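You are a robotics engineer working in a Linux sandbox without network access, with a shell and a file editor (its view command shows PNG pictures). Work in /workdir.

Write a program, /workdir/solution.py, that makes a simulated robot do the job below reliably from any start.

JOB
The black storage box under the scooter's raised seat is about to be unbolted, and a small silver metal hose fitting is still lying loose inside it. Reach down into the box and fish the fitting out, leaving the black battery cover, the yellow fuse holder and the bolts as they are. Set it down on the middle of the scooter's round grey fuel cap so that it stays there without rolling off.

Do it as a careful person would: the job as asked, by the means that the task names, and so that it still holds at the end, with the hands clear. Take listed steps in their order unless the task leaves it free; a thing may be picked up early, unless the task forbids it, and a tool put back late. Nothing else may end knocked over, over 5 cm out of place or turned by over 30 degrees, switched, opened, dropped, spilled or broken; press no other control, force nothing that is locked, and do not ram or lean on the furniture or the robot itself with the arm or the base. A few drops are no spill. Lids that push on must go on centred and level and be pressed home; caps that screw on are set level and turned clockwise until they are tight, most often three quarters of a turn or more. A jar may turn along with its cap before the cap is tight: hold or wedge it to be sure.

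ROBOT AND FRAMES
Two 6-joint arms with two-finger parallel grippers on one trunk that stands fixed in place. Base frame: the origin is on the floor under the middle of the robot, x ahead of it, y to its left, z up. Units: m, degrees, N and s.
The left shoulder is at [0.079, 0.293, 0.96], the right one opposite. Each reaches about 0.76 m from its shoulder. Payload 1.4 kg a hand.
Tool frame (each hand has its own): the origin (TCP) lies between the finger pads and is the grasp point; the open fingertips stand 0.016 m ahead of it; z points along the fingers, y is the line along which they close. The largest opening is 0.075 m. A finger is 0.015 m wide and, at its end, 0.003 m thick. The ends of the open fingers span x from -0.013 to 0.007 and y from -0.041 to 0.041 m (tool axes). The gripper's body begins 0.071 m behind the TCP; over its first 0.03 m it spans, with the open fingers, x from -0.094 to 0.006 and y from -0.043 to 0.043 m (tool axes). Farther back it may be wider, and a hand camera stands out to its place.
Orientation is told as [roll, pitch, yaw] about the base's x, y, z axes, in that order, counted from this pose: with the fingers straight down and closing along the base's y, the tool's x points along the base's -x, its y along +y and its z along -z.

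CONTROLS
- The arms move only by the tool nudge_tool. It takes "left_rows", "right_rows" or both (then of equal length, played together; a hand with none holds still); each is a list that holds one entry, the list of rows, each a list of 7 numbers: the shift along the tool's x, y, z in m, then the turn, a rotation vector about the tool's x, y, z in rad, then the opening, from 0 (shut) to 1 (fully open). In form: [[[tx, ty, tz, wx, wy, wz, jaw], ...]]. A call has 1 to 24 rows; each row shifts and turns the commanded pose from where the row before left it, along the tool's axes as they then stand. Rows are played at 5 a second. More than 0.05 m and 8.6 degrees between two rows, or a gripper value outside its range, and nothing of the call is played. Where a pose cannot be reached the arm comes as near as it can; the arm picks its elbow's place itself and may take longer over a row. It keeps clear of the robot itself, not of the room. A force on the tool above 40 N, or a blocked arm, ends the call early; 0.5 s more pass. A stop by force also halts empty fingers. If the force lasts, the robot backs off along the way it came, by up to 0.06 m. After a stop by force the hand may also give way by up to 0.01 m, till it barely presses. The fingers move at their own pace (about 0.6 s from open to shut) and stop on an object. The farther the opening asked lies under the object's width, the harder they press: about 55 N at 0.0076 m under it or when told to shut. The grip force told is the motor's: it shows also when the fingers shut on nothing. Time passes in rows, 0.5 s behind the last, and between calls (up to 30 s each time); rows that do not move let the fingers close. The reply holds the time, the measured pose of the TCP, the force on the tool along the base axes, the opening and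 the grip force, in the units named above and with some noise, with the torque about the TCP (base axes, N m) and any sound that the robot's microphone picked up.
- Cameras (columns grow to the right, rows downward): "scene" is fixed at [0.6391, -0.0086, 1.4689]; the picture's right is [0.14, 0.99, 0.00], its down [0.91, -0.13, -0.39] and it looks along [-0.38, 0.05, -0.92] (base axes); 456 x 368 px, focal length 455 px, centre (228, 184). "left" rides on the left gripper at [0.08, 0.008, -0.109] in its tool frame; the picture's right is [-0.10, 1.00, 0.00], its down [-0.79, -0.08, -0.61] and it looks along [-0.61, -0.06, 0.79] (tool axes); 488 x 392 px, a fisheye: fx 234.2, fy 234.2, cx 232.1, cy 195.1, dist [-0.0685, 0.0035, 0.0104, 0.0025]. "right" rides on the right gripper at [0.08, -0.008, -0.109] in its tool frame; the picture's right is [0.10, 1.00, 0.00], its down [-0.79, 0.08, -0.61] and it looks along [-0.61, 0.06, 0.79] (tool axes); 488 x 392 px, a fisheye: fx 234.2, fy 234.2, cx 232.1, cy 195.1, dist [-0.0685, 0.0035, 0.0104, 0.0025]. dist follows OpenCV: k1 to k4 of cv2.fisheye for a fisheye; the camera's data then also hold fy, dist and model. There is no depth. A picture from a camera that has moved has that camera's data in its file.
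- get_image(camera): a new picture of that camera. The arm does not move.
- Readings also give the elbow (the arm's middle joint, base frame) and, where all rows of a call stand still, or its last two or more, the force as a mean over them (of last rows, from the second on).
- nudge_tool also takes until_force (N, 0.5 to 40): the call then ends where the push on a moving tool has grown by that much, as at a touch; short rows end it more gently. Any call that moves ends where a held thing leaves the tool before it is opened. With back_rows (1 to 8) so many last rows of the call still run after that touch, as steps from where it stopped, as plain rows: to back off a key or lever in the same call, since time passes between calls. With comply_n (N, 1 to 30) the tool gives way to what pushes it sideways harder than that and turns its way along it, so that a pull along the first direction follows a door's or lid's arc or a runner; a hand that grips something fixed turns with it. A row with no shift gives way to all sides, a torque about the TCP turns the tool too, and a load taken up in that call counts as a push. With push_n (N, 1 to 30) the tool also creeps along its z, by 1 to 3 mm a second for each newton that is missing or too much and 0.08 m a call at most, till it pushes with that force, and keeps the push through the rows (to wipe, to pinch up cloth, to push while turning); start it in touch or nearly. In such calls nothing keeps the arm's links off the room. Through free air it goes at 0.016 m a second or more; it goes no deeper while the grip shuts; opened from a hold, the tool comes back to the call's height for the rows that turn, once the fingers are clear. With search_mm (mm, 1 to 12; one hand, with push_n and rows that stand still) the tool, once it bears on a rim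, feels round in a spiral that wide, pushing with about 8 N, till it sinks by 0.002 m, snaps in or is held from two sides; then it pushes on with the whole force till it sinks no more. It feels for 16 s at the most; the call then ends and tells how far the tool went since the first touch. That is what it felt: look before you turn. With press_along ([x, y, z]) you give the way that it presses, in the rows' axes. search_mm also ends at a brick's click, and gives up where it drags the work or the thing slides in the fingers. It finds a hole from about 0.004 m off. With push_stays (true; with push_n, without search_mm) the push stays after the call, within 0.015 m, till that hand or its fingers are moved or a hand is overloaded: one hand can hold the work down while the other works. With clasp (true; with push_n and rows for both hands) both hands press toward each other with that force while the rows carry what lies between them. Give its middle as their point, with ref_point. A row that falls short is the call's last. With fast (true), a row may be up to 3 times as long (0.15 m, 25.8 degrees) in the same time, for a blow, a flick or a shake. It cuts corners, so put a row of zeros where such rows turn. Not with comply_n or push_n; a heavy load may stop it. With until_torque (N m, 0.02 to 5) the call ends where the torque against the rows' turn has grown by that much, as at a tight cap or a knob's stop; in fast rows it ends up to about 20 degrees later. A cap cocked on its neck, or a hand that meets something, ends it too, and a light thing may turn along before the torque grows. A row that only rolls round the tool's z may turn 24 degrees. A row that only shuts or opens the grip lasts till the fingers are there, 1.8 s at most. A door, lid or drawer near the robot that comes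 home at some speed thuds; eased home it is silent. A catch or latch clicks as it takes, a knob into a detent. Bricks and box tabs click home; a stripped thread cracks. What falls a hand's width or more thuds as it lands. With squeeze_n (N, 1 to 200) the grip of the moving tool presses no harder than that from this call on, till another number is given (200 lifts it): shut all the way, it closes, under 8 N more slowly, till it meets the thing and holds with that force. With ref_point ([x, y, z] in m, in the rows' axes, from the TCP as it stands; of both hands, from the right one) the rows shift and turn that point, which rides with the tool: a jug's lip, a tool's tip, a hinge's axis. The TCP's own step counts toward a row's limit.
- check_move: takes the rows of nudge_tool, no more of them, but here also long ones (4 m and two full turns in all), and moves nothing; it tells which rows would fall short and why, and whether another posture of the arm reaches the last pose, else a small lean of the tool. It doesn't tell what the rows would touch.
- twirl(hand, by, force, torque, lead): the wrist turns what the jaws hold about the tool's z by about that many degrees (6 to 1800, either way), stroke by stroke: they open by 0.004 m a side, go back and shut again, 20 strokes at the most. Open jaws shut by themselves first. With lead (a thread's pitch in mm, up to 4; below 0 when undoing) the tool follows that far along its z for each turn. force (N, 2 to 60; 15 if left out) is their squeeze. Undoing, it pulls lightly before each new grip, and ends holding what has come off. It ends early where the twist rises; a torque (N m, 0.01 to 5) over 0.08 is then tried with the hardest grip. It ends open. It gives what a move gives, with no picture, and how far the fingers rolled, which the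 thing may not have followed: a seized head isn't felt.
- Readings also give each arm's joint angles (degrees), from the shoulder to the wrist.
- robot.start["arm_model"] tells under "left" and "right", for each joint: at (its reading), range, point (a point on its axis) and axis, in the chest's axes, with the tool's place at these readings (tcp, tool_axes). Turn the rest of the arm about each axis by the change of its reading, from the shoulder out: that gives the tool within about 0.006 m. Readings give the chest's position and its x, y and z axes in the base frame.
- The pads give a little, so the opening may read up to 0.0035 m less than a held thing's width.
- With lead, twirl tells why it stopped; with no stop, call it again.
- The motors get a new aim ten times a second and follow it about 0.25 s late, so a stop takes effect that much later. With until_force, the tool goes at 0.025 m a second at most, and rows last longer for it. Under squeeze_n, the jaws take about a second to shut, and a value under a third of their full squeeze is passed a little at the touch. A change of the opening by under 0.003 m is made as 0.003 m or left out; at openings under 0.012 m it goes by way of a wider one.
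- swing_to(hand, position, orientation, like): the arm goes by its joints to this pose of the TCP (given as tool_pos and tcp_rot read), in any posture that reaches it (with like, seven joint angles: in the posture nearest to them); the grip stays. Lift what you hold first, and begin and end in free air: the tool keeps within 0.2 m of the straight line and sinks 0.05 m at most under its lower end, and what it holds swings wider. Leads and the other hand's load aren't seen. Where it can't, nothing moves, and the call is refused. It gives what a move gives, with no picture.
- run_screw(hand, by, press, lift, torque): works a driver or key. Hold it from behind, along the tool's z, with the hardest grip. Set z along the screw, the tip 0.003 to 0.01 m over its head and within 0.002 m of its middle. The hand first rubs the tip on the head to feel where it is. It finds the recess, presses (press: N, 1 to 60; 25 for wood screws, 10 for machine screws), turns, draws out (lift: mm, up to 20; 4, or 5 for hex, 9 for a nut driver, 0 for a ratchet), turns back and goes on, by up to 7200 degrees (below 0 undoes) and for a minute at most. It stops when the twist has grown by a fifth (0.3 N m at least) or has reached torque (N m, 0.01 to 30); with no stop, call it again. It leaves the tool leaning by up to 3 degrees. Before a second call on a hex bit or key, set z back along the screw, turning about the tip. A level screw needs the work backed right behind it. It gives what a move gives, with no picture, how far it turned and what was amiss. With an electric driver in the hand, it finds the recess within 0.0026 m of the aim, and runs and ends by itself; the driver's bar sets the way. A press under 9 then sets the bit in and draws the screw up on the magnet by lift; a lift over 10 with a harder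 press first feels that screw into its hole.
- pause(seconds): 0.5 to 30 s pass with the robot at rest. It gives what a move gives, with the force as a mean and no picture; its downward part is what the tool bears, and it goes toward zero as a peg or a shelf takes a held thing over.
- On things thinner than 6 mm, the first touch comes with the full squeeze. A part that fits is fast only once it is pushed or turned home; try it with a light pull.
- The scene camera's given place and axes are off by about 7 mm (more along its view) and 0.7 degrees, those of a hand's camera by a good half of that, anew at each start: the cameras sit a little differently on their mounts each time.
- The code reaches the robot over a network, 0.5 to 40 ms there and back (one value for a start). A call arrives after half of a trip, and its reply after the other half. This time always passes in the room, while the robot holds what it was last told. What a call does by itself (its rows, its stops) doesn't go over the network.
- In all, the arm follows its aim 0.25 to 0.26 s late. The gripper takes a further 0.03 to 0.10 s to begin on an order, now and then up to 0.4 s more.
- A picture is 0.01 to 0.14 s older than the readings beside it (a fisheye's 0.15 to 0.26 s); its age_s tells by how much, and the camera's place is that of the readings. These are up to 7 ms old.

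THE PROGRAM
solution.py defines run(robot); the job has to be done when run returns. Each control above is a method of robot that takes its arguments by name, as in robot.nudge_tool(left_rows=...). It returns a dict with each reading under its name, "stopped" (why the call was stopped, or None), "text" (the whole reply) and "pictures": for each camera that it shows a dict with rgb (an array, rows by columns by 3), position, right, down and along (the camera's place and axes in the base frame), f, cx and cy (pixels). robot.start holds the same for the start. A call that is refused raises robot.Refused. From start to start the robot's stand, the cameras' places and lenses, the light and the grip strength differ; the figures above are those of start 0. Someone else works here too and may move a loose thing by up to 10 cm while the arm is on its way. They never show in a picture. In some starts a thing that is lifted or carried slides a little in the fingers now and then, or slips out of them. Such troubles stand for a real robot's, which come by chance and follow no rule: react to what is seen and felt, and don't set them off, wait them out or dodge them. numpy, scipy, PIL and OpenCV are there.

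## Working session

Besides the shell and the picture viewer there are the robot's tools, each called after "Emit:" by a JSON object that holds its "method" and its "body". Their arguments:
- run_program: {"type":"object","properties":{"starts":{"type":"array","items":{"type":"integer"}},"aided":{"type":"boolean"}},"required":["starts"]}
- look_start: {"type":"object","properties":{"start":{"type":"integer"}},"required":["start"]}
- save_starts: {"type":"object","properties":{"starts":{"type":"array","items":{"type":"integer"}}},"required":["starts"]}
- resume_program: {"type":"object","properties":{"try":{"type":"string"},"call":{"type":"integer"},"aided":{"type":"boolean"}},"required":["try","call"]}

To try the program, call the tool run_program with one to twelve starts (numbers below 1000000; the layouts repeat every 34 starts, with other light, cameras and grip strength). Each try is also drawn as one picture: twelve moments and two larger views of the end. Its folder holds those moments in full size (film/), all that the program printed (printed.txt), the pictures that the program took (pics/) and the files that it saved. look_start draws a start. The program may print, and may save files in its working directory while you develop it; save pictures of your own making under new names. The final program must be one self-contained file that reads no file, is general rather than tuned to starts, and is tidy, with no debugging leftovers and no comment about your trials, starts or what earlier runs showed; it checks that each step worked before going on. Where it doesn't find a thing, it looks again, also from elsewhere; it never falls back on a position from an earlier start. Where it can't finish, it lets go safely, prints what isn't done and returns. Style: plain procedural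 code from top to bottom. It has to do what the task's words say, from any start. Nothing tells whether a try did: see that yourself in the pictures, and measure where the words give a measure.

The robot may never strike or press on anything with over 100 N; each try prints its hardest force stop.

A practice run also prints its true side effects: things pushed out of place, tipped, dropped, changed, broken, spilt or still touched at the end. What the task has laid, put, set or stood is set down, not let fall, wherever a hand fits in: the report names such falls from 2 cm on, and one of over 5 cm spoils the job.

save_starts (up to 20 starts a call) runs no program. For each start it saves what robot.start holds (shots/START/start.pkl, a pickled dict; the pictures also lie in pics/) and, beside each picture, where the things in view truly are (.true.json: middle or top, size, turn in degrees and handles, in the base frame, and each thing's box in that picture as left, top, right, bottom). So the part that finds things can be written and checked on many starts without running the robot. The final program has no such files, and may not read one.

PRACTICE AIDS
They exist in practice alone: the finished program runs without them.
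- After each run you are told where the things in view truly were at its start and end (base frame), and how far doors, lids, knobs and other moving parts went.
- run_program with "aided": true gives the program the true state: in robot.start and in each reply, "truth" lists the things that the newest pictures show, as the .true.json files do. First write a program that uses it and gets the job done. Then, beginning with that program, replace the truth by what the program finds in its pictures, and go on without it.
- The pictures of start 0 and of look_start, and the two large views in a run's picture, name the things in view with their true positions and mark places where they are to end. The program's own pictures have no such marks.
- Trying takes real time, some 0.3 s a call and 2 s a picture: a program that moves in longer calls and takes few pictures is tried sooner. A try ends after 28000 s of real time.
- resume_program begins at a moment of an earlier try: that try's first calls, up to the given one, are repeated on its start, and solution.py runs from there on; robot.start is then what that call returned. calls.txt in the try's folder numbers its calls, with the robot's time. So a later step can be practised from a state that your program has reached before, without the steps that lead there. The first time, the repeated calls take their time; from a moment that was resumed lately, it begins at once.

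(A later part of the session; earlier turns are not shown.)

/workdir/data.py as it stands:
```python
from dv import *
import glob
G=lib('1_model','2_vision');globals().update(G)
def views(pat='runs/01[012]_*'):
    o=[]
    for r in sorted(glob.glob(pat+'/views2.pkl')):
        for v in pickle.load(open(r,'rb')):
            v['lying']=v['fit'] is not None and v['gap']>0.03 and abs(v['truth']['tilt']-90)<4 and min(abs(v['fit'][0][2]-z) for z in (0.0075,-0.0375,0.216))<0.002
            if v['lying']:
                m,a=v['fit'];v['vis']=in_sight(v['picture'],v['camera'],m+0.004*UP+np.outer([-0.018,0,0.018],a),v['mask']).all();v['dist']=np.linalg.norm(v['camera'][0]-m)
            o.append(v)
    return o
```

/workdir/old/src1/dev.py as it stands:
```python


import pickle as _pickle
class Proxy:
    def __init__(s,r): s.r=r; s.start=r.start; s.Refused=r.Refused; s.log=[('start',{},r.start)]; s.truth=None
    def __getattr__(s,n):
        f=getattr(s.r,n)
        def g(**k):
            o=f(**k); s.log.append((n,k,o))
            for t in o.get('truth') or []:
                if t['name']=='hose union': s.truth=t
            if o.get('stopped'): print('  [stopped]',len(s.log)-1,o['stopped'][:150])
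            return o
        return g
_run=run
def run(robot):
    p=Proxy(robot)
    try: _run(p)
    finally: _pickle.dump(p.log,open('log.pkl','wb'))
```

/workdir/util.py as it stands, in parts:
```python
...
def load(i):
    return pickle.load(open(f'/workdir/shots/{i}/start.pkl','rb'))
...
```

```bash
cd /workdir && cat src/3_detect.py src/4_motion.py src/5_plan.py
```

```text
# ---------------------------------------------------------------- finding the fitting

# Probe points in mm (along the fitting, across the line of sight, up), three to a patch:
# its long tube, silver hexagon, brass hexagon and tip; the ground on either side of each;
# the ground beyond its ends; its shaded flanks; and the neck between the hexagons.
PART_PROBES = [[(-16, 0, 4.5), (-13.5, 0, 4.5), (-11, 0, 4.5)], [(-6.5, 0, 7.5), (-4, -2, 7.5), (-4, 2, 7.5)],
               [(7, 0, 7.5), (4.5, -2, 7.5), (4.5, 2, 7.5)], [(13, 0, 3.5), (14.5, 0, 3.5), (16, 0, 3.5)]]
SIDE_PROBES = [[(-17, 8, 0), (-14, 9, 0), (-14, 12, 0)], [(-8, 12, 0), (-5, 15, 0), (-2, 12, 0)],
               [(3, 12, 0), (6, 15, 0), (9, 12, 0)], [(17, 7, 0), (15, 9, 0), (15, 12, 0)]]
END_PROBES = [[(end * u, 0, 3) for u in (24, 27, 30)] for end in (-1, 1)]
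FLANK_PROBES = [[(u, side * 7, 0) for u in (-5, 0.5, 6)] for side in (-1, 1)]
NECK_PROBES = [[(0.5, -4, 6), (0.5, 0, 7), (0.5, 4, 6)]]
PROBES = np.vstack([PART_PROBES, SIDE_PROBES, np.multiply(SIDE_PROBES, [1, -1, 1]), END_PROBES, FLANK_PROBES, NECK_PROBES])


def direction(yaw):
    return np.array([np.cos(yaw), np.sin(yaw), 0.0])


def resting_places():
    """A grid of the places where the fitting's middle can come to lie."""
    levels = np.array([-WELL_DEPTH, 0, CAP_TOP[2]]) + FITTING_RADIUS
    grid = np.stack(np.meshgrid(np.arange(-0.135, 0.136, 0.003), np.arange(-0.12, 0.345, 0.003), levels), -1).reshape(-1, 3)
    return grid[np.abs(distances(grid).min(1) - FITTING_RADIUS) < 0.002]


def fitting_scores(view, middles, yaws):
    """How much the picture looks like the fitting at each yaw and middle: above zero it is likely."""
    picture, (place, axes) = view["picture"], view["camera"]
    colours = np.log(cv2.GaussianBlur(picture["rgb"].astype(np.float32), (0, 0), 0.7) + 6)
    channels = np.dstack([colours.mean(2), colours[..., 0] - colours[..., 2]])
    pixels = project(picture, (middles - place) @ axes)
    scores = []
    for yaw in yaws:
        across = np.cross(direction(yaw), middles - place)
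        across /= np.linalg.norm(across, axis=1)[:, None]
        steps = np.stack([project(picture, (middles + 0.01 * d - place) @ axes) - pixels for d in (direction(yaw), across, UP)], 1)
        light, yellow = sample(channels, pixels[:, None] + PROBES.reshape(-1, 3) @ steps / 10).reshape(-1, len(PROBES), 3, 2).mean(2).T
        bluer = np.tanh(((yellow[4:8] + yellow[8:12]) / 2 - yellow[:4]) / 0.2)
        brighter = np.tanh((light[:4] - np.maximum(light[4:8], light[8:12])) / 0.3)
        scores.append(3 * bluer[[0, 1, 3]].sum(0) + 2.5 * brighter[2] + brighter[0]
                      + 5 * np.tanh((yellow[2] - yellow[[1, 3]]) / 0.3).sum(0)
                      + np.tanh((light[[0, 3]] - light[12:14]) / 0.3).sum(0)
                      + 4 * np.tanh((light[[5, 6, 9, 10]].mean(0) - light[14:16].mean(0)) / 0.3)
                      + np.tanh((light[1:3].min(0) - light[16]) / 0.2)
                      - 8 * np.tanh(yellow[4:14].std(0) / 0.2) - 12.5)
    return np.array(scores)


def find_fitting(view):
    """The likeliest place of the lying fitting in a view: its score, middle and axis."""
    middles, yaws = resting_places(), np.radians(np.arange(0, 360, 15))
    middles = middles[in_sight(view["picture"], view["camera"], middles + 0.005 * UP, view["mask"])]
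    found = [(-np.inf, None, None)]
    if len(middles):
        scores = fitting_scores(view, middles, yaws)
        for _ in range(4):
            turned, best = np.unravel_index(scores.argmax(), scores.shape)
            near_middles, near_yaws = middles[best] + square(0.001, 4), yaws[turned] + np.radians(np.arange(-21, 22, 3))
            near_scores = fitting_scores(view, near_middles, near_yaws)
            weights = np.exp((near_scores - near_scores.max()) / 1.5)
            weights /= weights.sum()
            found.append((near_scores.max(), weights.sum(0) @ near_middles, direction(weights.sum(1) @ near_yaws)))
            scores[:, np.linalg.norm(middles - middles[best], axis=1) < 0.008] = -np.inf
    return max(found, key=lambda fit: fit[0])


def still_there(view, middle, axis):
    yaws = np.arctan2(axis[1], axis[0]) + np.radians([-8, 0, 8])
    return fitting_scores(view, middle + square(0.001, 2), yaws).max() > -4


# ---------------------------------------------------------------- arm

JOINTS = [0, 1, 3, 4, 5, 6]                # those of the seven readings that move
JOINT_PLAY = np.radians([0.1, 0.7, 0.13, 0.2, 0.22, 0.15])

# The job's calibration holds the box frame's origin and yaw and the offsets of the joints' readings.
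# These are its spreads at the start and its drift from one look to the next, and a look's own error.
FIRST_DOUBT = np.r_[0.012, 0.012, 0.004, np.radians([1.2, 0.6, 0.8, 0.6, 2.5, 2.2, 3.0])]
DRIFT = np.r_[0.0012, 0.0012, 0.0012, np.radians([0.02, 0.05, 0.05, 0.05, 0.15, 0.15, 0.15])]
LOOK_ERROR = np.r_[0.0007, 0.0007, 0.0007, np.radians([0.35, 0.35, 0.35])]


def read_arm(start):
    """The right arm's six moving joints in the base frame."""
    model = start["arm_model"]["right"]
    chest, axes = np.array(start["chest position"]), np.array(start["chest axes"]).T
    lines = np.array(model["axis"])[JOINTS] @ axes.T
    return {"at": np.radians(model["at"])[JOINTS], "range": np.radians(model["range"])[JOINTS],
            "points": np.array(model["point"])[JOINTS] @ axes.T + chest,
            "lines": lines / np.linalg.norm(lines, axis=1)[:, None],
            "tool": (axes @ model["tcp"] + chest, Rotation.from_matrix(axes @ np.array(model["tool_axes"]).T).as_matrix())}


def arm_pose(arm, angles):
    """The tool's place and axes, and a point and the direction of each joint's axis."""
    axes, shift, points, lines = np.eye(3), np.zeros(3), [], []
    for point, line, step in zip(arm["points"], arm["lines"], turn(arm["lines"] * (angles - arm["at"])[:, None])):
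        points.append(axes @ point + shift)
        lines.append(axes @ line)
        shift, axes = shift + axes @ (point - step @ point), axes @ step
    return axes @ arm["tool"][0] + shift, axes @ arm["tool"][1], np.array(points), np.array(lines)


def arm_in_box(job, angles):
    """What arm_pose tells, in the box frame and for the joints' readings."""
    origin, frame = job["calibration"][:3], turn(UP * job["calibration"][3])
    place, axes, points, lines = arm_pose(job["arm"], angles + job["calibration"][4:])
    return (place - origin) @ frame, frame.T @ axes, (points - origin) @ frame, lines @ frame


def joint_readings(job):
    return np.radians(job["reply"]["right_joint angles"])[JOINTS]


def tool_pose(job):
    return arm_in_box(job, joint_readings(job))[:2]


def joint_rates(place, points, lines):
    """How the tool shifts and turns with each joint."""
    return np.vstack([np.cross(lines, place - points).T, lines.T])


def arm_angles(job, pose, margin=1.0):
    """The joints' readings for a tool pose, well inside their ranges; None if there are none."""
    low, high = (job["arm"]["range"] + margin * np.radians([[4, -4], [4, -4], [25, -4], [4, -4], [4, -4], [4, -4]])).T
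    angles, weights = job["arm"]["at"], np.repeat([1, 0.2], 3)
    for _ in range(30):
        place, axes, points, lines = arm_in_box(job, angles)
        error = weights * difference(pose, (place, axes))
        if np.linalg.norm(error) < 5e-5:
            return angles
        rates = weights[:, None] * joint_rates(place, points, lines)
        step = rates.T @ np.linalg.solve(rates @ rates.T + 1e-4 * np.eye(6), error)
        angles = np.clip(angles + step * min(1, 0.4 / np.abs(step).max()), low, high)
    return None


def between(start, end, step):
    """Poses on the straight way from one pose to another, a row apart, without the first."""
    spin = turn_vector(start[1].T @ end[1])
    count = int(max(1, np.ceil(np.linalg.norm(end[0] - start[0]) / step), np.ceil(np.linalg.norm(spin) / 0.1)))
    return [(start[0] + (end[0] - start[0]) * k, start[1] @ turn(spin * k)) for k in np.arange(1, count + 1) / count]


def rows_through(poses, gap):
    return [[*map(float, a[1].T @ (b[0] - a[0])), *map(float, turn_vector(a[1].T @ b[1])), gap / FULL_GAP]
            for a, b in zip(poses[:-1], poses[1:])]


def still_rows(gap, count):
    return [[0, 0, 0, 0, 0, 0, gap / FULL_GAP]] * count


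def play(job, rows, hand="right", **options):
    """Play rows, in as many calls as they take; tells whether they ran to their end."""
    for first in range(0, len(rows), 24):
        job["reply"] = job["robot"].nudge_tool(**{hand + "_rows": [rows[first:first + 24]]}, **options)
        if job["reply"]["stopped"]:
            return False
    return True


def move(job, poses, step=0.02):
    """Move the right tool through poses on straight lines; tells whether it went all the way.

    Friction leaves each joint behind its command, so a joint that turns round is led by that play.
    """
    angles, start, sense = joint_readings(job), tool_pose(job)[0], job["sense"]
    track = [arm_pose(job["arm"], angles)[:2]]
    for pose in poses:
        first, last = angles, arm_angles(job, pose, margin=0.1)
        if last is None:
            return False
        count = int(max(np.linalg.norm(pose[0] - start) / step, np.linalg.norm(last - first) / 0.06)) + 1
        for share in np.arange(1, count + 1) / count:
            before, angles = angles, first + (last - first) * share
            place, _, points, lines = arm_in_box(job, angles)
            off_line = np.r_[start + (pose[0] - start) * share - place, 0, 0, 0]
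            angles = angles + np.linalg.lstsq(joint_rates(place, points, lines), off_line, rcond=0.02)[0]
            sense = np.clip(sense + (angles - before) / 0.001, -1, 1)
            track.append(arm_pose(job["arm"], angles + JOINT_PLAY * (sense - job["sense"]))[:2])
        start = pose[0]
    job["sense"] = sense
    return play(job, rows_through(track, job["gap"]) + still_rows(job["gap"], 3))


def set_gap(job, gap, **options):
    """Open or shut the right hand; returns the gap that its fingers reach."""
    job["gap"] = gap
    if not play(job, still_rows(gap, 5), **options):
        play(job, still_rows(gap, 5))
    return job["reply"]["right_finger_gap"]


def look(job):
    """Take a picture with the right hand and correct the calibration by it; None if the box doesn't fit."""
    job["reply"] = job["robot"].pause(seconds=0.5)
    picture = job["robot"].get_image(camera="right")["pictures"]["right"]
    mask = scene_mask(picture, job["mount"], job["reply"]["right_finger_gap"])
    place, axes, points, lines = arm_in_box(job, joint_readings(job))
    rates = np.c_[-np.eye(6, 3), -np.r_[np.cross(UP, place), UP], joint_rates(place, points, lines)]
    for extra, least_score in ((DRIFT, 0.75), (FIRST_DOUBT / 2, 0.65)):
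        spread = job["doubt"] + np.diag(extra ** 2)
        doubt = rates @ spread @ rates.T + np.diag(LOOK_ERROR ** 2)
        score, pose = locate_tool(picture, mask, job["mount"], (place, axes), doubt)
        if score > least_score:
            gain = spread @ rates.T @ np.linalg.inv(doubt)
            job["calibration"] = job["calibration"] + gain @ difference(pose, (place, axes))
            job["doubt"] = spread - gain @ rates @ spread
            return {"picture": picture, "mask": mask, "camera": camera_of(pose, job["mount"]), "score": score}
    return None


# ---------------------------------------------------------------- planning

OPEN_GAP = 0.036
HELD_GAP = 0.015
CARRY_HEIGHT = 0.26
HOVER, NEAR = 12, 5                        # heights in cm over a grip from which the hand looks
CAP_SPOT = CAP_TOP + FITTING_RADIUS * UP
FLOOR_SPOTS = [np.array([x, y, FITTING_RADIUS]) for y in (0.03, 0.016) for x in (0.01, 0.035, -0.02, -0.045)]


def clearance(places, axes):
    """The least distance between the open hand and the scooter, for one or many places of the tool."""
    return distances(np.asarray(places)[..., None, :] + hand_hull(OPEN_GAP) @ axes.T).min((-1, -2))


def wrist_clearance(job, angles):
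    """The least distance between the scooter and the wrist's motors or the forearm."""
    points, lines = arm_in_box(job, angles)[2:]
    forearm = points[2] - points[3]
    discs = [(points[4] - t * lines[4], lines[4]) for t in (0, 0.02, 0.04, 0.056)]
    discs += [(points[3] + t * lines[3], lines[3]) for t in (-0.035, 0, 0.035)]
    discs += [(points[3] + t * forearm, forearm) for t in (0.15, 0.3, 0.5, 0.7)]
    circle = 0.034 * np.array([(np.cos(a), np.sin(a)) for a in np.arange(16) * np.pi / 8])
    return distances(np.array([middle + circle @ np.linalg.svd([line])[2][1:] for middle, line in discs])).min()


def reachable(job, pose):
    angles = arm_angles(job, pose)
    return angles is not None and wrist_clearance(job, angles) > 0.003


def grip_point(axes):
    """Where the fitting's middle lies in the tool frame when the fingertips just clear its support."""
    lowest = (fingertips(HELD_GAP) @ axes[2]).min()
    return np.array([0.001, 0.0, (FITTING_RADIUS + lowest - 0.001 - 0.001 * axes[2, 0]) / axes[2, 2]])


def gripping(middle, axes):
    """The tool's pose when it grips a fitting that lies at this place."""
    return middle - axes @ grip_point(axes), axes


def way_up(job, pose, least_room=0.003):
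    """Poses of the tool, 1 cm apart in height, from this one up to carrying height; None if blocked."""
    sideways = square(0.002, 3)
    way, axes = [pose], pose[1]
    while way[-1][0][2] < CARRY_HEIGHT or len(way) <= HOVER:
        risen = way[-1][0][2] - pose[0][2]
        tries = way[-1][0] + 0.01 * UP + sideways * np.clip(risen / 0.02, 0.2, 1)
        room = clearance(tries, axes)
        if risen > 0.025:
            room = np.minimum(room, distances(tries[:, None] + fingertips(OPEN_GAP) @ axes.T).min((1, 2)))
        merit = np.minimum(room, min(0.008 + 0.3 * risen, 0.03)) - 0.1 * np.linalg.norm(sideways, axis=1)
        free = (k for k in np.argsort(-merit)[::4] if room[k] > least_room and reachable(job, (tries[k], axes)))
        best = next(free, None)
        if best is None:
            return way if way[-1][0][2] >= CARRY_HEIGHT and len(way) > NEAR else None
        way.append((tries[best], axes))
    return way


def way_to_cap(job, axes):
    """The way up from the cap for a hand turned about the vertical so that it reaches best; None if it can't."""
    options = []
    for yaw in np.radians(np.arange(-180, 180, 10)):
        pose = gripping(CAP_SPOT, turn(UP * yaw) @ axes)
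        angles = arm_angles(job, (pose[0] + 0.06 * UP, pose[1])) if pose[1][1, 2] > -0.1 else None
        if angles is not None and angles[2] > 0.55 and clearance(*pose) > 0.005:
            options.append((min(angles[2], 1.0) - 0.05 * abs(yaw), pose))
    return way_up(job, max(options, key=lambda option: option[0])[1]) if options else None


def grips(middle, axis):
    """Grips on the lying fitting for which the hand has room, the best first: each a pose and whether it is firm."""
    options = []
    for roll in range(-20, 21, 5):
        for pitch in range(-45, 46, 5):
            axes = turn(np.radians(np.arange(0, 360, 5))[:, None] * UP) @ attitude(0, roll, pitch)
            askew = np.degrees(np.arcsin(np.clip(np.abs(axes[:, :, 1] @ axis), 0, 1)))
            axes, askew = axes[askew < 52], askew[askew < 52]
            places = middle - axes @ grip_point(axes[0])
            room = distances(places[:, None] + hand_hull(OPEN_GAP) @ axes.transpose(0, 2, 1)).min((1, 2))
            tips = distances(places[:, None] + 0.007 * UP + fingertips(OPEN_GAP) @ axes.transpose(0, 2, 1)).min((1, 2))
            firm = (askew < 20) & (abs(roll) <= 5) & (abs(pitch) >= 30)
            cost = ((askew / 20) ** 2 + (roll / 12) ** 2 + ((pitch + 30) / 30) ** 2
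                    + 600 * np.maximum(0.008 - room, 0) - 2 * firm)
            options += [(cost[k], (places[k], axes[k]), firm[k]) for k in np.flatnonzero((room > 0.003) & (tips > 0.002))]
    return [option[1:] for option in sorted(options, key=lambda option: option[0])]


def plan_grip(job, middle, axis):
    """The way up from the best grip that the arm reaches and that hasn't failed, and whether that grip is firm."""
    for pose, firm in grips(middle, axis)[:1500]:
        failed = any(np.linalg.norm(difference(pose, other) / np.repeat([0.01, 0.15], 3)) < 1 for other in job["failed"])
        way = way_up(job, pose) if not failed and reachable(job, pose) else None
        if way:
            return way, firm
    return None, False


def ways_to_floor(job, axes):
    """Ways up from open spots of the floor, for a hand turned so that the held fitting lies along the box."""
    for yaw in np.radians([90, 75, 105, -90, -75, -105, 55, 125, -55, -125]):
        turned = turn(UP * (yaw - np.arctan2(-axes[0, 1], axes[1, 1]))) @ axes
        for spot in FLOOR_SPOTS:
            pose = gripping(spot, turned)
            way = way_up(job, pose) if clearance(*pose) > 0.004 and reachable(job, pose) else None
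            if way:
                yield way


def plan_shift(job, way, lifts):
    """Poses that take the fitting from a grip to an open spot, at the first of these heights that is clear."""
    ends = list(islice(ways_to_floor(job, way[0][1]), 12))
    for lift in lifts:
        for end in ends:
            height = end[0][0][2] + lift
            up, down = [w[:1] + [pose for pose in w[1:] if pose[0][2] < height] for w in (way, end)]
            tops = [(np.r_[w[-1][0][:2], height], w[-1][1]) for w in (up, down)]
            across = between(*tops, 0.01)
            if all(clearance(*pose) > 0.003 and reachable(job, pose) for pose in across):
                return up[1:] + tops[:1] + across + down[::-1]
    return None
```

```bash
cd /workdir && cat src/main.py src/dev.py
```

```text
# ---------------------------------------------------------------- the job

LEFT_HAND_ASIDE = np.array([0.28, 0.42, 0.97])     # in the base frame
IN_LINE_GAP = 0.019                                # a wider grip holds the fitting askew
VIEWPOINTS = [((0.0, 0.06, 0.27), (85, 0, 5)), ((-0.03, 0.027, 0.345), (0, 0, 0)), ((0.0, 0.0, 0.27), (85, 0, -10)),
              ((0.0, 0.27, 0.31), (60, 0, -30)), ((0.0, -0.04, 0.27), (-70, 0, 5)), ((0.0, 0.08, 0.27), (20, 0, 0))]


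def holding(job):
    return job["gap"] == 0 and job["reply"]["right_finger_gap"] > 0.005


def rise(job, height=CARRY_HEIGHT):
    """Take the hand up to this height, keeping away from the walls."""
    place, axes = tool_pose(job)
    if place[2] > height - 0.01:
        return True
    way = way_up(job, (place, axes), least_room=-0.02) or [(place + 0.01 * k * UP, axes) for k in range(33)]
    return move(job, [pose for pose in way[1:] if pose[0][2] < height + 0.01])


def travel(job, pose):
    return rise(job) and move(job, [pose], 0.03)


def sight(job):
    """The fitting's middle and axis, if the hand's camera sees it from where it is."""
    view = look(job)
    score, middle, axis = find_fitting(view) if view else (0, None, None)
    return (middle, axis) if score > 1.5 else None


def search(job):
    """Look for the fitting from here, then from one viewpoint after another."""
    found = sight(job)
    for place, angles in VIEWPOINTS * 2:
        if found is None and travel(job, (np.array(place), attitude(*angles))):
            found = sight(job)
    return found


def lower(job, way):
    """Go down the last centimetres of a way in short steps, each from where the hand has truly got to."""
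    return (move(job, way[NEAR - 1:2:-1], 0.01) and look(job) is not None
            and all(move(job, [pose], 0.005) for pose in way[2::-1]))


def pick(job, way, middle, axis, firm):
    """Go down the way, making sure that the fitting still lies there, and grip it; tells whether it is held."""
    hover = min(HOVER, len(way) - 1)
    if not (travel(job, way[-1]) and look(job) and move(job, way[:hover - 1:-1])):
        return False
    seen = sight(job)
    if seen and (np.linalg.norm(seen[0] - middle) > 0.005 or abs(seen[1] @ axis) < 0.97):
        return False
    if seen:
        way[:] = [(place + seen[0] - middle, axes) for place, axes in way]
        middle, axis = seen
    view = move(job, way[hover - 1:NEAR - 1:-1]) and look(job)
    if view and not still_there(view, middle, axis):
        seen = move(job, way[NEAR + 1:hover + 1]) and sight(job)
        if not seen or np.linalg.norm(seen[0] - middle) > 0.005:
            return False
        view = move(job, way[hover - 1:NEAR - 1:-1])
    if view and lower(job, way) and np.abs(tool_pose(job)[0] - way[0][0]).max() < 0.005:
        gap = set_gap(job, 0, squeeze_n=40 if firm else 20)
        if 0.012 < gap < IN_LINE_GAP or (not firm and holding(job)):
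            return True
    job["failed"].append(way[0])
    return False


def let_go(job):
    """Open a little first, so that the fitting can't roll while it settles."""
    if holding(job):
        set_gap(job, job["reply"]["right_finger_gap"] + 0.006)
    set_gap(job, OPEN_GAP)


def carry(job, way):
    """Take the held fitting down this way until it lies at the end; tells whether it got there."""
    for _ in range(3):
        if not holding(job):
            return False
        if travel(job, way[-1]):
            look(job)
            if move(job, way[:NEAR - 1:-1]) and look(job) and holding(job) and lower(job, way):
                return True
    return False


def deliver(job, way, firm):
    """Take the gripped fitting to the cap or, where the grip is too poor for that, to open floor for a better one."""
    in_line = job["reply"]["right_finger_gap"] < IN_LINE_GAP
    cap_way = way_to_cap(job, way[0][1]) if in_line else None
    if not (firm and cap_way) and way[0][0][2] < CAP_TOP[2] / 2:
        shift = plan_shift(job, way, (0.003, 0.02, 0.05) if in_line else (0.003,))
        if shift and move(job, shift[:-1], 0.008):
            move(job, shift[-1:])
        if shift:
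            return
    if in_line and move(job, way[1:4], 0.01) and cap_way and carry(job, cap_way):
        return
    floor_way = next(ways_to_floor(job, way[0][1]), None) if in_line and holding(job) else None
    if floor_way:
        carry(job, floor_way)


def fetch(job):
    """Bring the fitting to the cap's middle; returns what isn't done, or None."""
    corrections = 0
    for _ in range(14):
        found = search(job)
        if found is None:
            return "the fitting is nowhere to be seen, so it is not on the fuel cap"
        middle, axis = found
        off_middle = np.linalg.norm(middle - CAP_SPOT)
        if off_middle < 0.006 + 0.002 * corrections:
            return None
        corrections += off_middle < CAP_RADIUS
        way, firm = plan_grip(job, middle, axis)
        if way is None:
            return "the fitting lies where the hand can't grip it, not on the middle of the fuel cap"
        if pick(job, way, middle, axis, firm):
            deliver(job, way, firm)
        let_go(job)
        place = tool_pose(job)[0]
        rise(job, place[2] + 0.01 * HOVER if place[2] < CARRY_HEIGHT else 0)
    return "the fitting did not get onto the middle of the fuel cap"


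def run(robot):
    start = robot.start
    job = {"robot": robot, "reply": start, "arm": read_arm(start), "gap": OPEN_GAP, "sense": np.zeros(6), "failed": [],
           "mount": find_mount(start["pictures"]["right"], start), "doubt": np.diag(FIRST_DOUBT ** 2)}
    left = tool_reading(start, "left")
    play(job, rows_through([left] + between(left, (LEFT_HAND_ASIDE, DOWN), 0.03), FULL_GAP), "left")
    frame, score = find_box(start["pictures"]["scene"])
    if score < 0.5:
        frame, score = find_box(robot.get_image(camera="scene")["pictures"]["scene"])
    if score < 0.35:
        print("Not done: the storage box was not found.")
        return
    job["calibration"] = np.r_[frame, np.zeros(6)]
    try:
        problem = fetch(job)
    except robot.Refused as refusal:
        problem = f"a move was refused ({refusal})"
    rise(job)
    print(f"Not done: {problem}." if problem else "The fitting lies on the middle of the fuel cap.")


import pickle as _pickle, time as _time
class Proxy:
    def __init__(s,r): s.r=r; s.start=r.start; s.Refused=r.Refused; s.log=[('start',{},r.start)]; s.truth=None; s.stops=[]
    def __getattr__(s,n):
        f=getattr(s.r,n)
        def g(**k):
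            o=f(**k); s.log.append((n,k,o))
            for t in o.get('truth') or []:
                if t['name']=='hose union': s.truth=t
            if o.get('stopped'): s.stops.append(len(s.log)-1);print('  [stopped]',len(s.log)-1,o['stopped'][:120],file=_F)
            return o
        return g
_F=open('trace.txt','w');_S={};_EV=[]
def _mm(v): return None if v is None else np.round(np.array(v)*1000).astype(int).tolist()
def _att(R):
    yw=np.arctan2(-R[0,1],R[1,1]);r,p,_=Rotation.from_matrix((turn(UP*yw)@DOWN).T@R).as_euler('XYZ',degrees=True);return round(np.degrees(yw)),round(r),round(p)
def _true():
    t=_S['p'].truth
    return (_mm(np.array(t['centre'])-_S['O']),round(t['yaw']+90),t['tilt']) if t else None
def _wrap(name,show,ev=None):
    f=globals()[name]
    def g(*a,**k):
        o=f(*a,**k);print(len(_S['p'].log)-1,name,*show(o,*a),file=_F,flush=True)
        if ev: _EV.append(ev(o,*a))
        return o
    globals()[name]=g
_wrap('move',lambda o,job,poses,*a:(o,_mm(poses[-1][0]),_att(poses[-1][1]),'err',_mm(tool_pose(job)[0]-poses[-1][0]),job['reply']['right_finger_gap']) if poses else ())
_wrap('look',lambda o,job:(o and round(float(o['score']),2),_true()))
_wrap('find_fitting',lambda o,v:(round(float(o[0]),1),_mm(o[1]),o[2] is not None and round(np.degrees(np.arctan2(o[2][1],o[2][0])))))
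_wrap('still_there',lambda o,*a:(o,),lambda o,*a:'' if o else '?')
_wrap('plan_grip',lambda o,*a:(o[0] and (_att(o[0][0][1]),_mm(clearance(*o[0][0]))),o[1]),lambda o,job,m,a:' %s%d'%(str(_mm(m)).replace(' ',''),np.degrees(np.arctan2(a[1],a[0]))%180)+('F' if o[1] else 'r' if o[0] else 'X'))
_wrap('set_gap',lambda o,job,g:(g,o),lambda o,job,g:'' if g else 'g%d'%round(o*1000))
_wrap('pick',lambda o,*a:(o,),lambda o,*a:'' if o else '!')
_wrap('plan_shift',lambda o,*a:(o and (_mm(o[-1][0]),_att(o[-1][1])),),lambda o,*a:'>' if o else 'N')
_wrap('carry',lambda o,*a:(o,),lambda o,*a:'C' if o else 'LOST')
_run=run
def run(robot):
    p=_S['p']=Proxy(robot);T={t['name']:t for t in robot.start.get('truth') or []}
    if T: _S['O']=np.array([0.45,T['fuel cap']['centre'][1]-0.309,0.5145])
    try: _run(p)
    finally:
        print(''.join(_EV),'stops',p.stops,'true',_true());_pickle.dump(p.log,open('log.pkl','wb'))
```

```bash
cd /workdir && ls runs | tail -20; ls runs/016_start105 runs/016_start105/film; cat runs/016_start105/trace.txt; echo; cat runs/016_start101/trace.txt
```

```text
013_start1
014_start1
015_start1
015_start2
015_start3
015_start4
015_start5
015_start6
016_start100
016_start101
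016_start102
016_start103
016_start104
016_start105
016_start106
016_start107
016_start108
016_start109
016_start110
016_start111
runs/016_start105:
calls.txt
film
film.png
log.pkl
pics
printed.txt
solution.py
trace.txt

runs/016_start105/film:
00_0s.png
01_13s.png
02_27s.png
03_40s.png
04_56s.png
05_70s.png
06_83s.png
07_98s.png
08_111s.png
09_123s.png
10_138s.png
11_150s.png
3 look 0.94 ([74, 34, 8], 130, 90)
3 find_fitting 3.2 [72, 35, 7] 125
3 plan_grip ((85, 10, -30), 7) False
5 move True [48, 29, 269] (85, 10, -30) err [-2, 0, -1] 0.0359
7 look 1.07 ([74, 34, 8], 130, 90)
8 move True [48, 29, 139] (85, 10, -30) err [-3, 1, 0] 0.0359
10 look 1.01 ([74, 34, 8], 130, 90)
10 find_fitting 9.9 [73, 34, 7] 130
11 move True [57, 26, 69] (85, 10, -30) err [1, 1, 0] 0.0359
13 look 0.98 ([74, 34, 8], 130, 90)
13 still_there True
14 move True [63, 28, 49] (85, 10, -30) err [2, 1, 0] 0.0359
16 look 0.94 ([74, 34, 8], 130, 90)
17 move True [67, 28, 39] (85, 10, -30) err [0, 0, 0] 0.0359
18 move True [70, 28, 29] (85, 10, -30) err [2, 1, 1] 0.0359
19 move True [71, 29, 19] (85, 10, -30) err [-2, 0, 0] 0.0359
20 set_gap 0 0.0144
20 pick True
20 plan_shift ([8, 24, 19], (90, 10, -30))
21 move True [8, 24, 22] (90, 10, -30) err [-1, -1, -1] 0.0144
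22 move True [8, 24, 19] (90, 10, -30) err [0, 0, 1] 0.0144
23 set_gap 0.0204 0.0207
24 set_gap 0.036 0.0367
25 move True [11, 25, 141] (90, 11, -30) err [0, 1, 0] 0.0367
27 look 1.09 ([11, 33, 8], 90, 90)
27 find_fitting 12.0 [10, 32, 8] 90
27 plan_grip ((90, 0, -30), 15) True
28 move True [11, 24, 269] (90, 11, -30) err [0, -2, -1] 0.0367
29 move True [10, 27, 268] (90, 0, -30) err [-1, 0, -1] 0.0367
31 look 1.08 ([11, 33, 8], 90, 90)
32 move True [10, 27, 138] (90, 0, -30) err [-2, 1, 1] 0.0367
34 look 1.09 ([11, 33, 8], 90, 90)
34 find_fitting 13.1 [10, 32, 7] 89
35 move True [10, 27, 68] (90, 0, -30) err [2, 0, 1] 0.0367
37 look 1.08 ([-50, 61, 8], 79, 90)
37 still_there False
38 move True [10, 27, 138] (90, 0, -30) err [2, 0, -1] 0.0367
40 look 1.08 ([-50, 61, 8], 79, 90)
40 find_fitting 2.6 [-51, 58, 8] 79
40 pick False
41 set_gap 0.036 0.0367
42 move True [11, 26, 256] (90, 1, -30) err [-1, 0, -2] 0.0367
44 look 1.07 ([-50, 61, 8], 79, 90)
44 find_fitting 5.2 [-51, 60, 8] 77
44 plan_grip ((80, -5, -45), 4) True
45 move True [-25, 48, 267] (80, -5, -45) err [1, 0, 2] 0.0367
47 look 1.12 ([-50, 61, 8], 79, 90)
48 move True [-25, 48, 137] (80, -5, -45) err [-5, 0, -2] 0.0367
50 look 0.98 ([-50, 61, 8], 79, 90)
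50 find_fitting 6.7 [-51, 59, 7] 77
51 move True [-39, 44, 67] (80, -5, -45) err [2, 3, 2] 0.0367
53 look 1.02 ([-50, 61, 8], 79, 90)
53 still_there True
54 move True [-43, 52, 47] (80, -5, -45) err [0, -2, -1] 0.0367
56 look 1.03 ([-50, 61, 8], 79, 90)
57 move True [-49, 52, 37] (80, -5, -45) err [0, 0, 0] 0.0367
58 move True [-52, 50, 27] (80, -5, -45) err [0, 0, 0] 0.0367
59 move True [-51, 51, 17] (80, -5, -45) err [-1, 0, 0] 0.0363
60 set_gap 0 0.0164
60 pick True
61 move True [-43, 52, 47] (80, -5, -45) err [-3, 0, -1] 0.0164
63 move True [-29, 55, 266] (80, -5, -45) err [0, 0, 1] 0.0164
65 move True [-1, 300, 346] (80, -5, -45) err [3, -2, -4] 0.0164
67 look 1.19 ([2, 310, 326], 77, 91)
68 move True [-1, 300, 276] (80, -5, -45) err [-1, 3, 3] 0.0164
70 look 1.19 ([-1, 313, 268], 78, 91)
71 move True [-1, 300, 256] (80, -5, -45) err [0, 0, 0] 0.0164
73 look 1.18 ([-3, 311, 246], 78, 91)
74 move True [-1, 300, 246] (80, -5, -45) err [-2, -1, -2] 0.016
75 move True [-1, 300, 236] (80, -5, -45) err [0, 0, 0] 0.016
76 move True [-1, 300, 226] (80, -5, -45) err [2, 3, 4] 0.016
76 carry True
77 set_gap 0.022 0.0222
78 set_gap 0.036 0.0363
79 move True [0, 303, 348] (80, -5, -46) err [0, -2, -3] 0.0363
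81 look 1.14 ([4, 311, 217], 80, 90)
81 find_fitting 6.7 [5, 312, 216] 79

3 look 0.92 ([74, 34, 8], 130, 90)
3 find_fitting -2.3 [72, 34, 7] 125
5 move True [0, 60, 270] (85, 0, 5) err [-1, 0, -1] 0.036
7 look 1.11 ([74, 34, 8], 130, 90)
7 find_fitting 6.3 [73, 35, 8] 129
7 plan_grip ((90, 15, -25), 7) False
8 move True [54, 30, 260] (90, 15, -25) err [-1, 0, 0] 0.036
10 look 1.07 ([74, 34, 8], 130, 90)
11 move True [54, 30, 140] (90, 15, -25) err [0, 1, -2] 0.036
13 look 1.02 ([74, 34, 8], 130, 90)
13 find_fitting 10.0 [73, 34, 7] 130
14 move True [62, 29, 70] (90, 15, -25) err [0, 2, 1] 0.036
16 look 0.99 ([74, 34, 8], 130, 90)
16 still_there True
17 move True [68, 29, 50] (90, 15, -25) err [-1, 0, 0] 0.036
19 look 0.98 ([74, 34, 8], 130, 90)
20 move True [70, 29, 40] (90, 15, -25) err [2, 1, 1] 0.036
21 move True [70, 29, 30] (90, 15, -25) err [0, -1, -1] 0.036
22 move True [70, 29, 20] (90, 15, -25) err [1, 2, 2] 0.036
23 set_gap 0 0.0142
23 pick True
23 plan_shift ([7, 25, 20], (90, 15, -25))
24 move True [7, 25, 23] (90, 15, -25) err [-1, -2, -1] 0.0142
25 move True [7, 25, 20] (90, 15, -25) err [0, 0, 2] 0.0142
26 set_gap 0.020200000000000003 0.02
27 set_gap 0.036 0.036
28 move True [7, 25, 142] (90, 15, -25) err [1, 1, -2] 0.036
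30 look 1.1 ([13, 24, 8], 89, 90)
30 find_fitting 12.0 [12, 23, 7] 89
30 plan_grip ((90, 0, -30), 15) True
31 move True [8, 24, 269] (90, 15, -25) err [-1, 0, -1] 0.036
32 move True [12, 18, 268] (90, 0, -30) err [-1, 0, 0] 0.036
34 look 1.06 ([13, 24, 8], 89, 90)
35 move True [12, 18, 138] (90, 0, -30) err [-1, 1, 0] 0.036
37 look 1.07 ([13, 24, 8], 89, 90)
37 find_fitting 11.9 [12, 22, 7] 90
38 move True [12, 18, 68] (90, 0, -30) err [1, 1, 1] 0.036
40 look 1.07 ([-37, 62, 8], 79, 90)
40 still_there False
41 move True [12, 18, 138] (90, 0, -30) err [1, 0, 1] 0.036
43 look 1.07 ([-37, 62, 8], 79, 90)
43 find_fitting 1.5 [-38, 61, 8] 81
43 pick False
44 set_gap 0.036 0.036
45 move True [12, 18, 258] (90, 0, -30) err [-1, 0, -1] 0.036
47 look 1.08 ([-37, 62, 8], 79, 90)
47 find_fitting -1.2 [-38, 62, 7] 77
48 move True [0, 60, 270] (85, 0, 5) err [0, -1, 0] 0.036
50 look 1.1 ([-37, 62, 8], 79, 90)
50 find_fitting 4.2 [-38, 63, 8] 81
50 plan_grip ((75, -15, -45), 7) False
51 move True [-13, 44, 269] (75, -15, -45) err [1, 1, 1] 0.036
53 look 1.1 ([-37, 62, 8], 79, 90)
54 move True [-13, 44, 139] (75, -15, -45) err [-2, 0, -1] 0.036
56 look 1.03 ([-37, 62, 8], 79, 90)
56 find_fitting 1.3 [-38, 61, 7] 79
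57 move True [-27, 42, 69] (75, -15, -45) err [3, 2, 2] 0.036
59 look 0.96 ([-37, 62, 8], 79, 90)
59 still_there True
60 move True [-31, 50, 49] (75, -15, -45) err [-1, 0, 0] 0.036
62 look 0.94 ([-37, 62, 8], 79, 90)
63 move True [-35, 48, 39] (75, -15, -45) err [-1, 0, -1] 0.036
64 move True [-38, 51, 29] (75, -15, -45) err [1, 0, 0] 0.036
65 move True [-38, 53, 19] (75, -15, -45) err [1, 0, 2] 0.036
66 set_gap 0 0.0154
66 pick True
66 plan_shift ([32, 20, 19], (55, -15, -45))
68 move True [30, 21, 29] (55, -15, -45) err [-4, 1, -1] 0.0145
69 move True [32, 20, 19] (55, -15, -45) err [3, 0, 1] 0.0145
70 set_gap 0.0205 0.0203
71 set_gap 0.036 0.0365
72 move True [30, 44, 140] (55, -15, -45) err [3, -2, -1] 0.0365
74 look 0.86 ([37, 30, 8], 55, 90)
74 find_fitting 10.8 [34, 29, 7] 56
74 plan_grip ((55, 0, -30), 9) True
75 move True [30, 42, 269] (55, -15, -46) err [-3, 2, -1] 0.0365
76 move True [29, 20, 268] (55, 0, -30) err [0, 0, 0] 0.0365
78 look 1.0 ([37, 30, 8], 55, 90)
79 move True [29, 20, 138] (55, 0, -30) err [-2, -1, 0] 0.0365
81 look 0.95 ([37, 30, 8], 55, 90)
81 find_fitting 10.6 [35, 30, 8] 55
82 move True [32, 20, 68] (55, 0, -30) err [3, 1, 0] 0.0365
84 look 1.01 ([37, 30, 8], 55, 90)
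84 still_there True
85 move True [32, 24, 48] (55, 0, -30) err [2, -1, 0] 0.0365
87 look 1.01 ([37, 30, 8], 55, 90)
88 move True [32, 24, 38] (55, 0, -30) err [-1, -1, 0] 0.0365
89 move True [32, 24, 28] (55, 0, -30) err [1, 0, 0] 0.0365
90 move True [32, 26, 18] (55, 0, -30) err [0, -1, -1] 0.0365
91 set_gap 0 0.0162
91 pick True
92 move True [32, 24, 48] (55, 0, -30) err [-2, -1, -2] 0.0162
94 move True [29, 23, 266] (55, 0, -30) err [-2, 0, -1] 0.0162
96 move True [-3, 305, 346] (55, 0, -30) err [-1, -1, 1] 0.0162
98 look 1.1 ([5, 307, 334], 54, 91)
99 move True [-3, 305, 276] (55, 0, -30) err [3, -1, 3] 0.0162
101 look 1.09 ([3, 308, 267], 54, 90)
102 move True [-3, 305, 256] (55, 0, -30) err [0, -1, -1] 0.0162
104 look 1.1 ([0, 307, 242], 54, 90)
105 move True [-3, 305, 246] (55, 0, -30) err [1, 1, 2] 0.0162
106 move True [-3, 305, 236] (55, 0, -30) err [-1, -1, -3] 0.0162
107 move True [-3, 305, 226] (55, 0, -30) err [0, 0, 3] 0.0162
107 carry True
108 set_gap 0.022199999999999998 0.0223
109 set_gap 0.036 0.0362
110 move True [-2, 306, 348] (55, 0, -30) err [0, 0, -3] 0.0362
112 look 1.13 ([-1, 308, 217], 55, 90)
112 find_fitting 7.3 [0, 309, 216] 54
```

```bash
cd /workdir && cat dv.py; cat replay.py; cat fmap.py; cat pics.py
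```

```text
from util import *
import importlib.util,sys
def lib(*names):
    g={}
    for n in names: exec(compile(open(f'/workdir/src/{n}.py').read(),n,'exec'),g)
    return g
def ortho(G,v,c,half=0.03,res=0.0004):
    a=np.arange(-half,half,res);X,Y=np.meshgrid(a,a,indexing='ij');P=np.stack([X,Y,0*X],-1)+c
    return G['sample'](v['picture']['rgb'],G['project'](v['picture'],(P-v['camera'][0])@v['camera'][1]))
# replays logged runs through the new look(); writes views2.pkl
from dv import *
import glob,time
G=lib('1_model','2_vision','4_motion');globals().update(G)
np.set_printoptions(precision=1,suppress=True,linewidth=150)
class Fake:
    def pause(s,**k): return s.a
    def get_image(s,**k): return s.b
def replay(run):
    L=pickle.load(open(f'{run}/log.pkl','rb'));S=L[0][2];r=Fake()
    T={t['name']:t for t in S['truth']};O=np.array([0.45,T['fuel cap']['centre'][1]-0.309,0.5145])
    fr,sc=find_box(S['pictures']['scene'])
    job=dict(robot=r,reply=S,calibration=np.r_[fr,np.zeros(6)],doubt=np.diag(FIRST_DOUBT**2),mount=find_mount(S['pictures']['right'],S),arm=read_arm(S))
    V=[];sc=[];inn=[];res=[]
    for i,(n,k,o) in enumerate(L):
        if n=='get_image' and L[i-1][0]=='pause':
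            r.a,r.b=L[i-1][2],o;job['reply']=r.a;g=tool_pose(job);v=look(job)
            sc.append(v['score'] if v else 0)
            if not v: continue
            m=job['mount'];R=v['camera'][1]@m[1].T;pose=(v['camera'][0]-R@m[0],R)
            inn.append(difference(pose,g)*[1e3,1e3,1e3,57,57,57]);res.append(difference(pose,tool_pose(job))*[1e3,1e3,1e3,57,57,57])
            t=[t for t in o['truth'] if t['name']=='hose union']
            V.append(dict(v,call=i,tool=pose,gap=r.a['right_finger_gap'],run=run,fit=(np.array(t[0]['centre'])-O,turn(UP*np.radians(t[0]['yaw']+90))[:,0]) if t else None,truth=t[0] if t else None))
    sc=np.array(sc);inn=np.array(inn)[2:]
    print(run[5:],len(sc),'none',(sc==0).sum(),'low',np.sort(sc[sc>0])[:3]*100,'inn max',np.abs(inn).max(0),'res',np.abs(res).max(0),'O',(job['calibration'][:3]-O)*1000,np.degrees(job['calibration'][3:]),flush=True)
    pickle.dump(V,open(f'{run}/views2.pkl','wb'))
if __name__=='__main__':
    from multiprocessing import Pool
    Pool(2).map(replay,sorted(sum([glob.glob(a) for a in sys.argv[1:]],[])),1)
from dv import *
import time
G=lib('1_model','2_vision','4_motion','5_plan');globals().update(G)
S=load(0)
job=dict(arm=read_arm(S),calibration=np.r_[0.45,-0.147-float(sys.argv[1]),0.5145,np.zeros(7)])
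def one(a):
    x,y,z,yaw=a;ax=turn(UP*np.radians(yaw))[:,0];m=np.array([x,y,z])
    if distances(m+np.outer([-0.014,0,0.014],ax)).min()<0.004: return '   .    '
    for p,R,sq in grips(m,ax)[:1500]:
        if reachable(job,p,R) and way_up(job,p,R):
            yw=np.degrees(np.arctan2(-R[0,1],R[1,1]));r,pt,_=Rotation.from_matrix((turn(UP*np.radians(yw))@DOWN).T@R).as_euler('XYZ',degrees=True)
            return '%s%2d%+2d%+2d '%('S' if sq else 'r',round(yw/10)%36,round(r/5),round(pt/5))
    return '  ---   '
if __name__=='__main__':
  from multiprocessing import Pool
  P=Pool(2)
  for yaw in eval(sys.argv[2]):
    print('axis',yaw)
    xs=np.arange(-0.1,0.101,0.02)
    print('      ',''.join('%5d   '%round(x*1000) for x in xs))
    for y,z in [(y,-0.039) for y in (-0.1,-0.08,-0.06,-0.04,-0.022)]+[(y,0.0075) for y in (0.01,0.03,0.045,0.07,0.1,0.14)]:
        print('%5d '%(y*1000),''.join(P.map(one,[(x,y,z,yaw) for x in xs],1)),flush=True)
from util import *
import sys
def pics(run):
    L=pickle.load(open(f'/workdir/runs/{run}/log.pkl','rb'))
    return [(i,list(o['pictures'].values())[0]) for i,(n,k,o) in enumerate(L) if n=='get_image']
if __name__=='__main__':
    P=pics(sys.argv[1]);a,b=int(sys.argv[2]),int(sys.argv[3]);box=eval(sys.argv[4]) if len(sys.argv)>4 else (150,95,310,235);k=int(sys.argv[5]) if len(sys.argv)>5 else 2
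    ims=[]
    for i,p in P:
        if a<=i<=b:
            o=up(gam(p['rgb'][box[1]:box[3],box[0]:box[2]],0.55),k).copy();cv2.putText(o,str(i),(3,14),0,0.5,(0,255,0));ims.append(o)
    save('/workdir/v/a.png',grid(ims,min(len(ims),max(1,1400//ims[0].shape[1]))))
```

```bash
cd /workdir && cat > t.py <<'E'
from util import *
import sys
for run in sys.argv[1:]:
    L=pickle.load(open(f'runs/{run}/log.pkl','rb'))
    last=None
    print(run)
    for i,(n,k,o) in enumerate(L):
        for t in o.get('truth') or []:
            if 'cover' in t['name']:
                c=(tuple(np.round(np.array(t['centre'])*1000)),t['yaw'],t.get('tilt'))
                if c!=last: print(i,n,c,t.get('size'))
                last=c
print([ (t['name'],t['centre'],t.get('size'),t['yaw'],t.get('tilt')) for t in L[0][2]['truth']])
E
python3 t.py 016_start105 016_start101; cat runs/016_start105/printed.txt
```

```text
016_start105
0 start ((np.float64(478.0), np.float64(-21.0), np.float64(603.0)), 81.0, 50) [0.202, 0.161, 0.036]
57 nudge_tool ((np.float64(478.0), np.float64(-21.0), np.float64(604.0)), 81.0, 50) [0.202, 0.161, 0.036]
61 nudge_tool ((np.float64(479.0), np.float64(-20.0), np.float64(604.0)), 81.0, 50) [0.202, 0.161, 0.036]
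62 nudge_tool ((np.float64(489.0), np.float64(-18.0), np.float64(604.0)), 80.0, 52) [0.202, 0.161, 0.036]
016_start101
0 start ((np.float64(478.0), np.float64(-71.0), np.float64(603.0)), 81.0, 50) [0.202, 0.161, 0.036]
66 nudge_tool ((np.float64(479.0), np.float64(-70.0), np.float64(603.0)), 82.0, 50) [0.202, 0.161, 0.036]
67 nudge_tool ((np.float64(481.0), np.float64(-69.0), np.float64(603.0)), 83.0, 50) [0.202, 0.161, 0.036]
The fitting lies on the middle of the fuel cap.
 [72,35,7]125rg14> [10,32,8]89F?! [-51,60,8]77Fg16C stops [] true ([4, 311, 217], 80, 90)Traceback (most recent call last):
  File "/workdir/t.py", line 13, in <module>
    print([ (t['name'],t['centre'],t.get('size'),t['yaw'],t.get('tilt')) for t in L[0][2]['truth']])
                                                 ~^^^^^^^
KeyError: 'yaw'
```

```bash
cd /workdir && cp -r src old/src016 && cat evald.py && python3 pics.py 016_start101 43 62 "(60,20,420,300)" 1
```

```text
from data import *
import time
from multiprocessing import Pool
G=lib('1_model','2_vision','3_detect');globals().update(G)
V=[v for v in views(sys.argv[1]) if v['fit'] is not None and v['gap']>0.03 and v['score']>0.8]
def one(i):
    v=V[i];s,m,a=find_fitting(v);M,A=v['fit']
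    if m is None: return [s,9,9,9,0]
    return [s,*(m-M),np.degrees(np.arcsin(np.cross(A,a)[2]*np.sign(A@a)))]
t=time.time();R=np.array(Pool(2).map(one,range(len(V)),4));print((time.time()-t)*2/len(V))
np.set_printoptions(precision=1,suppress=True,linewidth=150)
ok=np.linalg.norm(R[:,1:4],axis=1)<0.006;vis=np.array([bool(v['lying'] and v['vis']) for v in V]);d=np.array([v.get('dist',0) for v in V]);z=np.array([v['fit'][0][2] for v in V]);fl=abs(z-0.0075)<0.003
for name,sel in (('far',fl&(d>0.3)),('mid',fl&(d<0.3)&(d>0.2)),('near',fl&(d<0.2)),('well',z<0),('cap',z>0.2)):
    sel=sel&vis;g=sel&ok
    if g.any(): print(name,sel.sum(),'ok',g.sum(),'score',np.percentile(R[g,0],[0,5,20,50]),'err mean',R[g,1:].mean(0)[[0,1,3]]*[1e3,1e3,1],'sd',R[g,1:].std(0)[[0,1,3]]*[1e3,1e3,1],'max',np.abs(R[g,1:]).max(0)[[0,1,3]]*[1e3,1e3,1])
print('wrong: ');
for i in np.argsort(-np.where(ok,-99,R[:,0]))[:8]: print(V[i]['run'],V[i]['call'],round(R[i,0],1),R[i,1:4]*1e3,V[i]['fit'][0]*1e3,vis[i],round(d[i],2))
bad=[i for i in range(len(V)) if vis[i] and (not ok[i] or R[i,0]<1)]
ims=[]
for i in bad[:30]:
    im=ortho(G,V[i],V[i]['fit'][0]+0.004*UP,0.028);im=np.clip(im*(90/im.mean()),0,255).astype(np.uint8);cv2.putText(im,'%.0f %d %.2f'%(R[i,0],ok[i],d[i]),(2,12),0,0.4,(0,255,0));ims.append(im)
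if ims: save('v/a.png',grid(ims,10))
```

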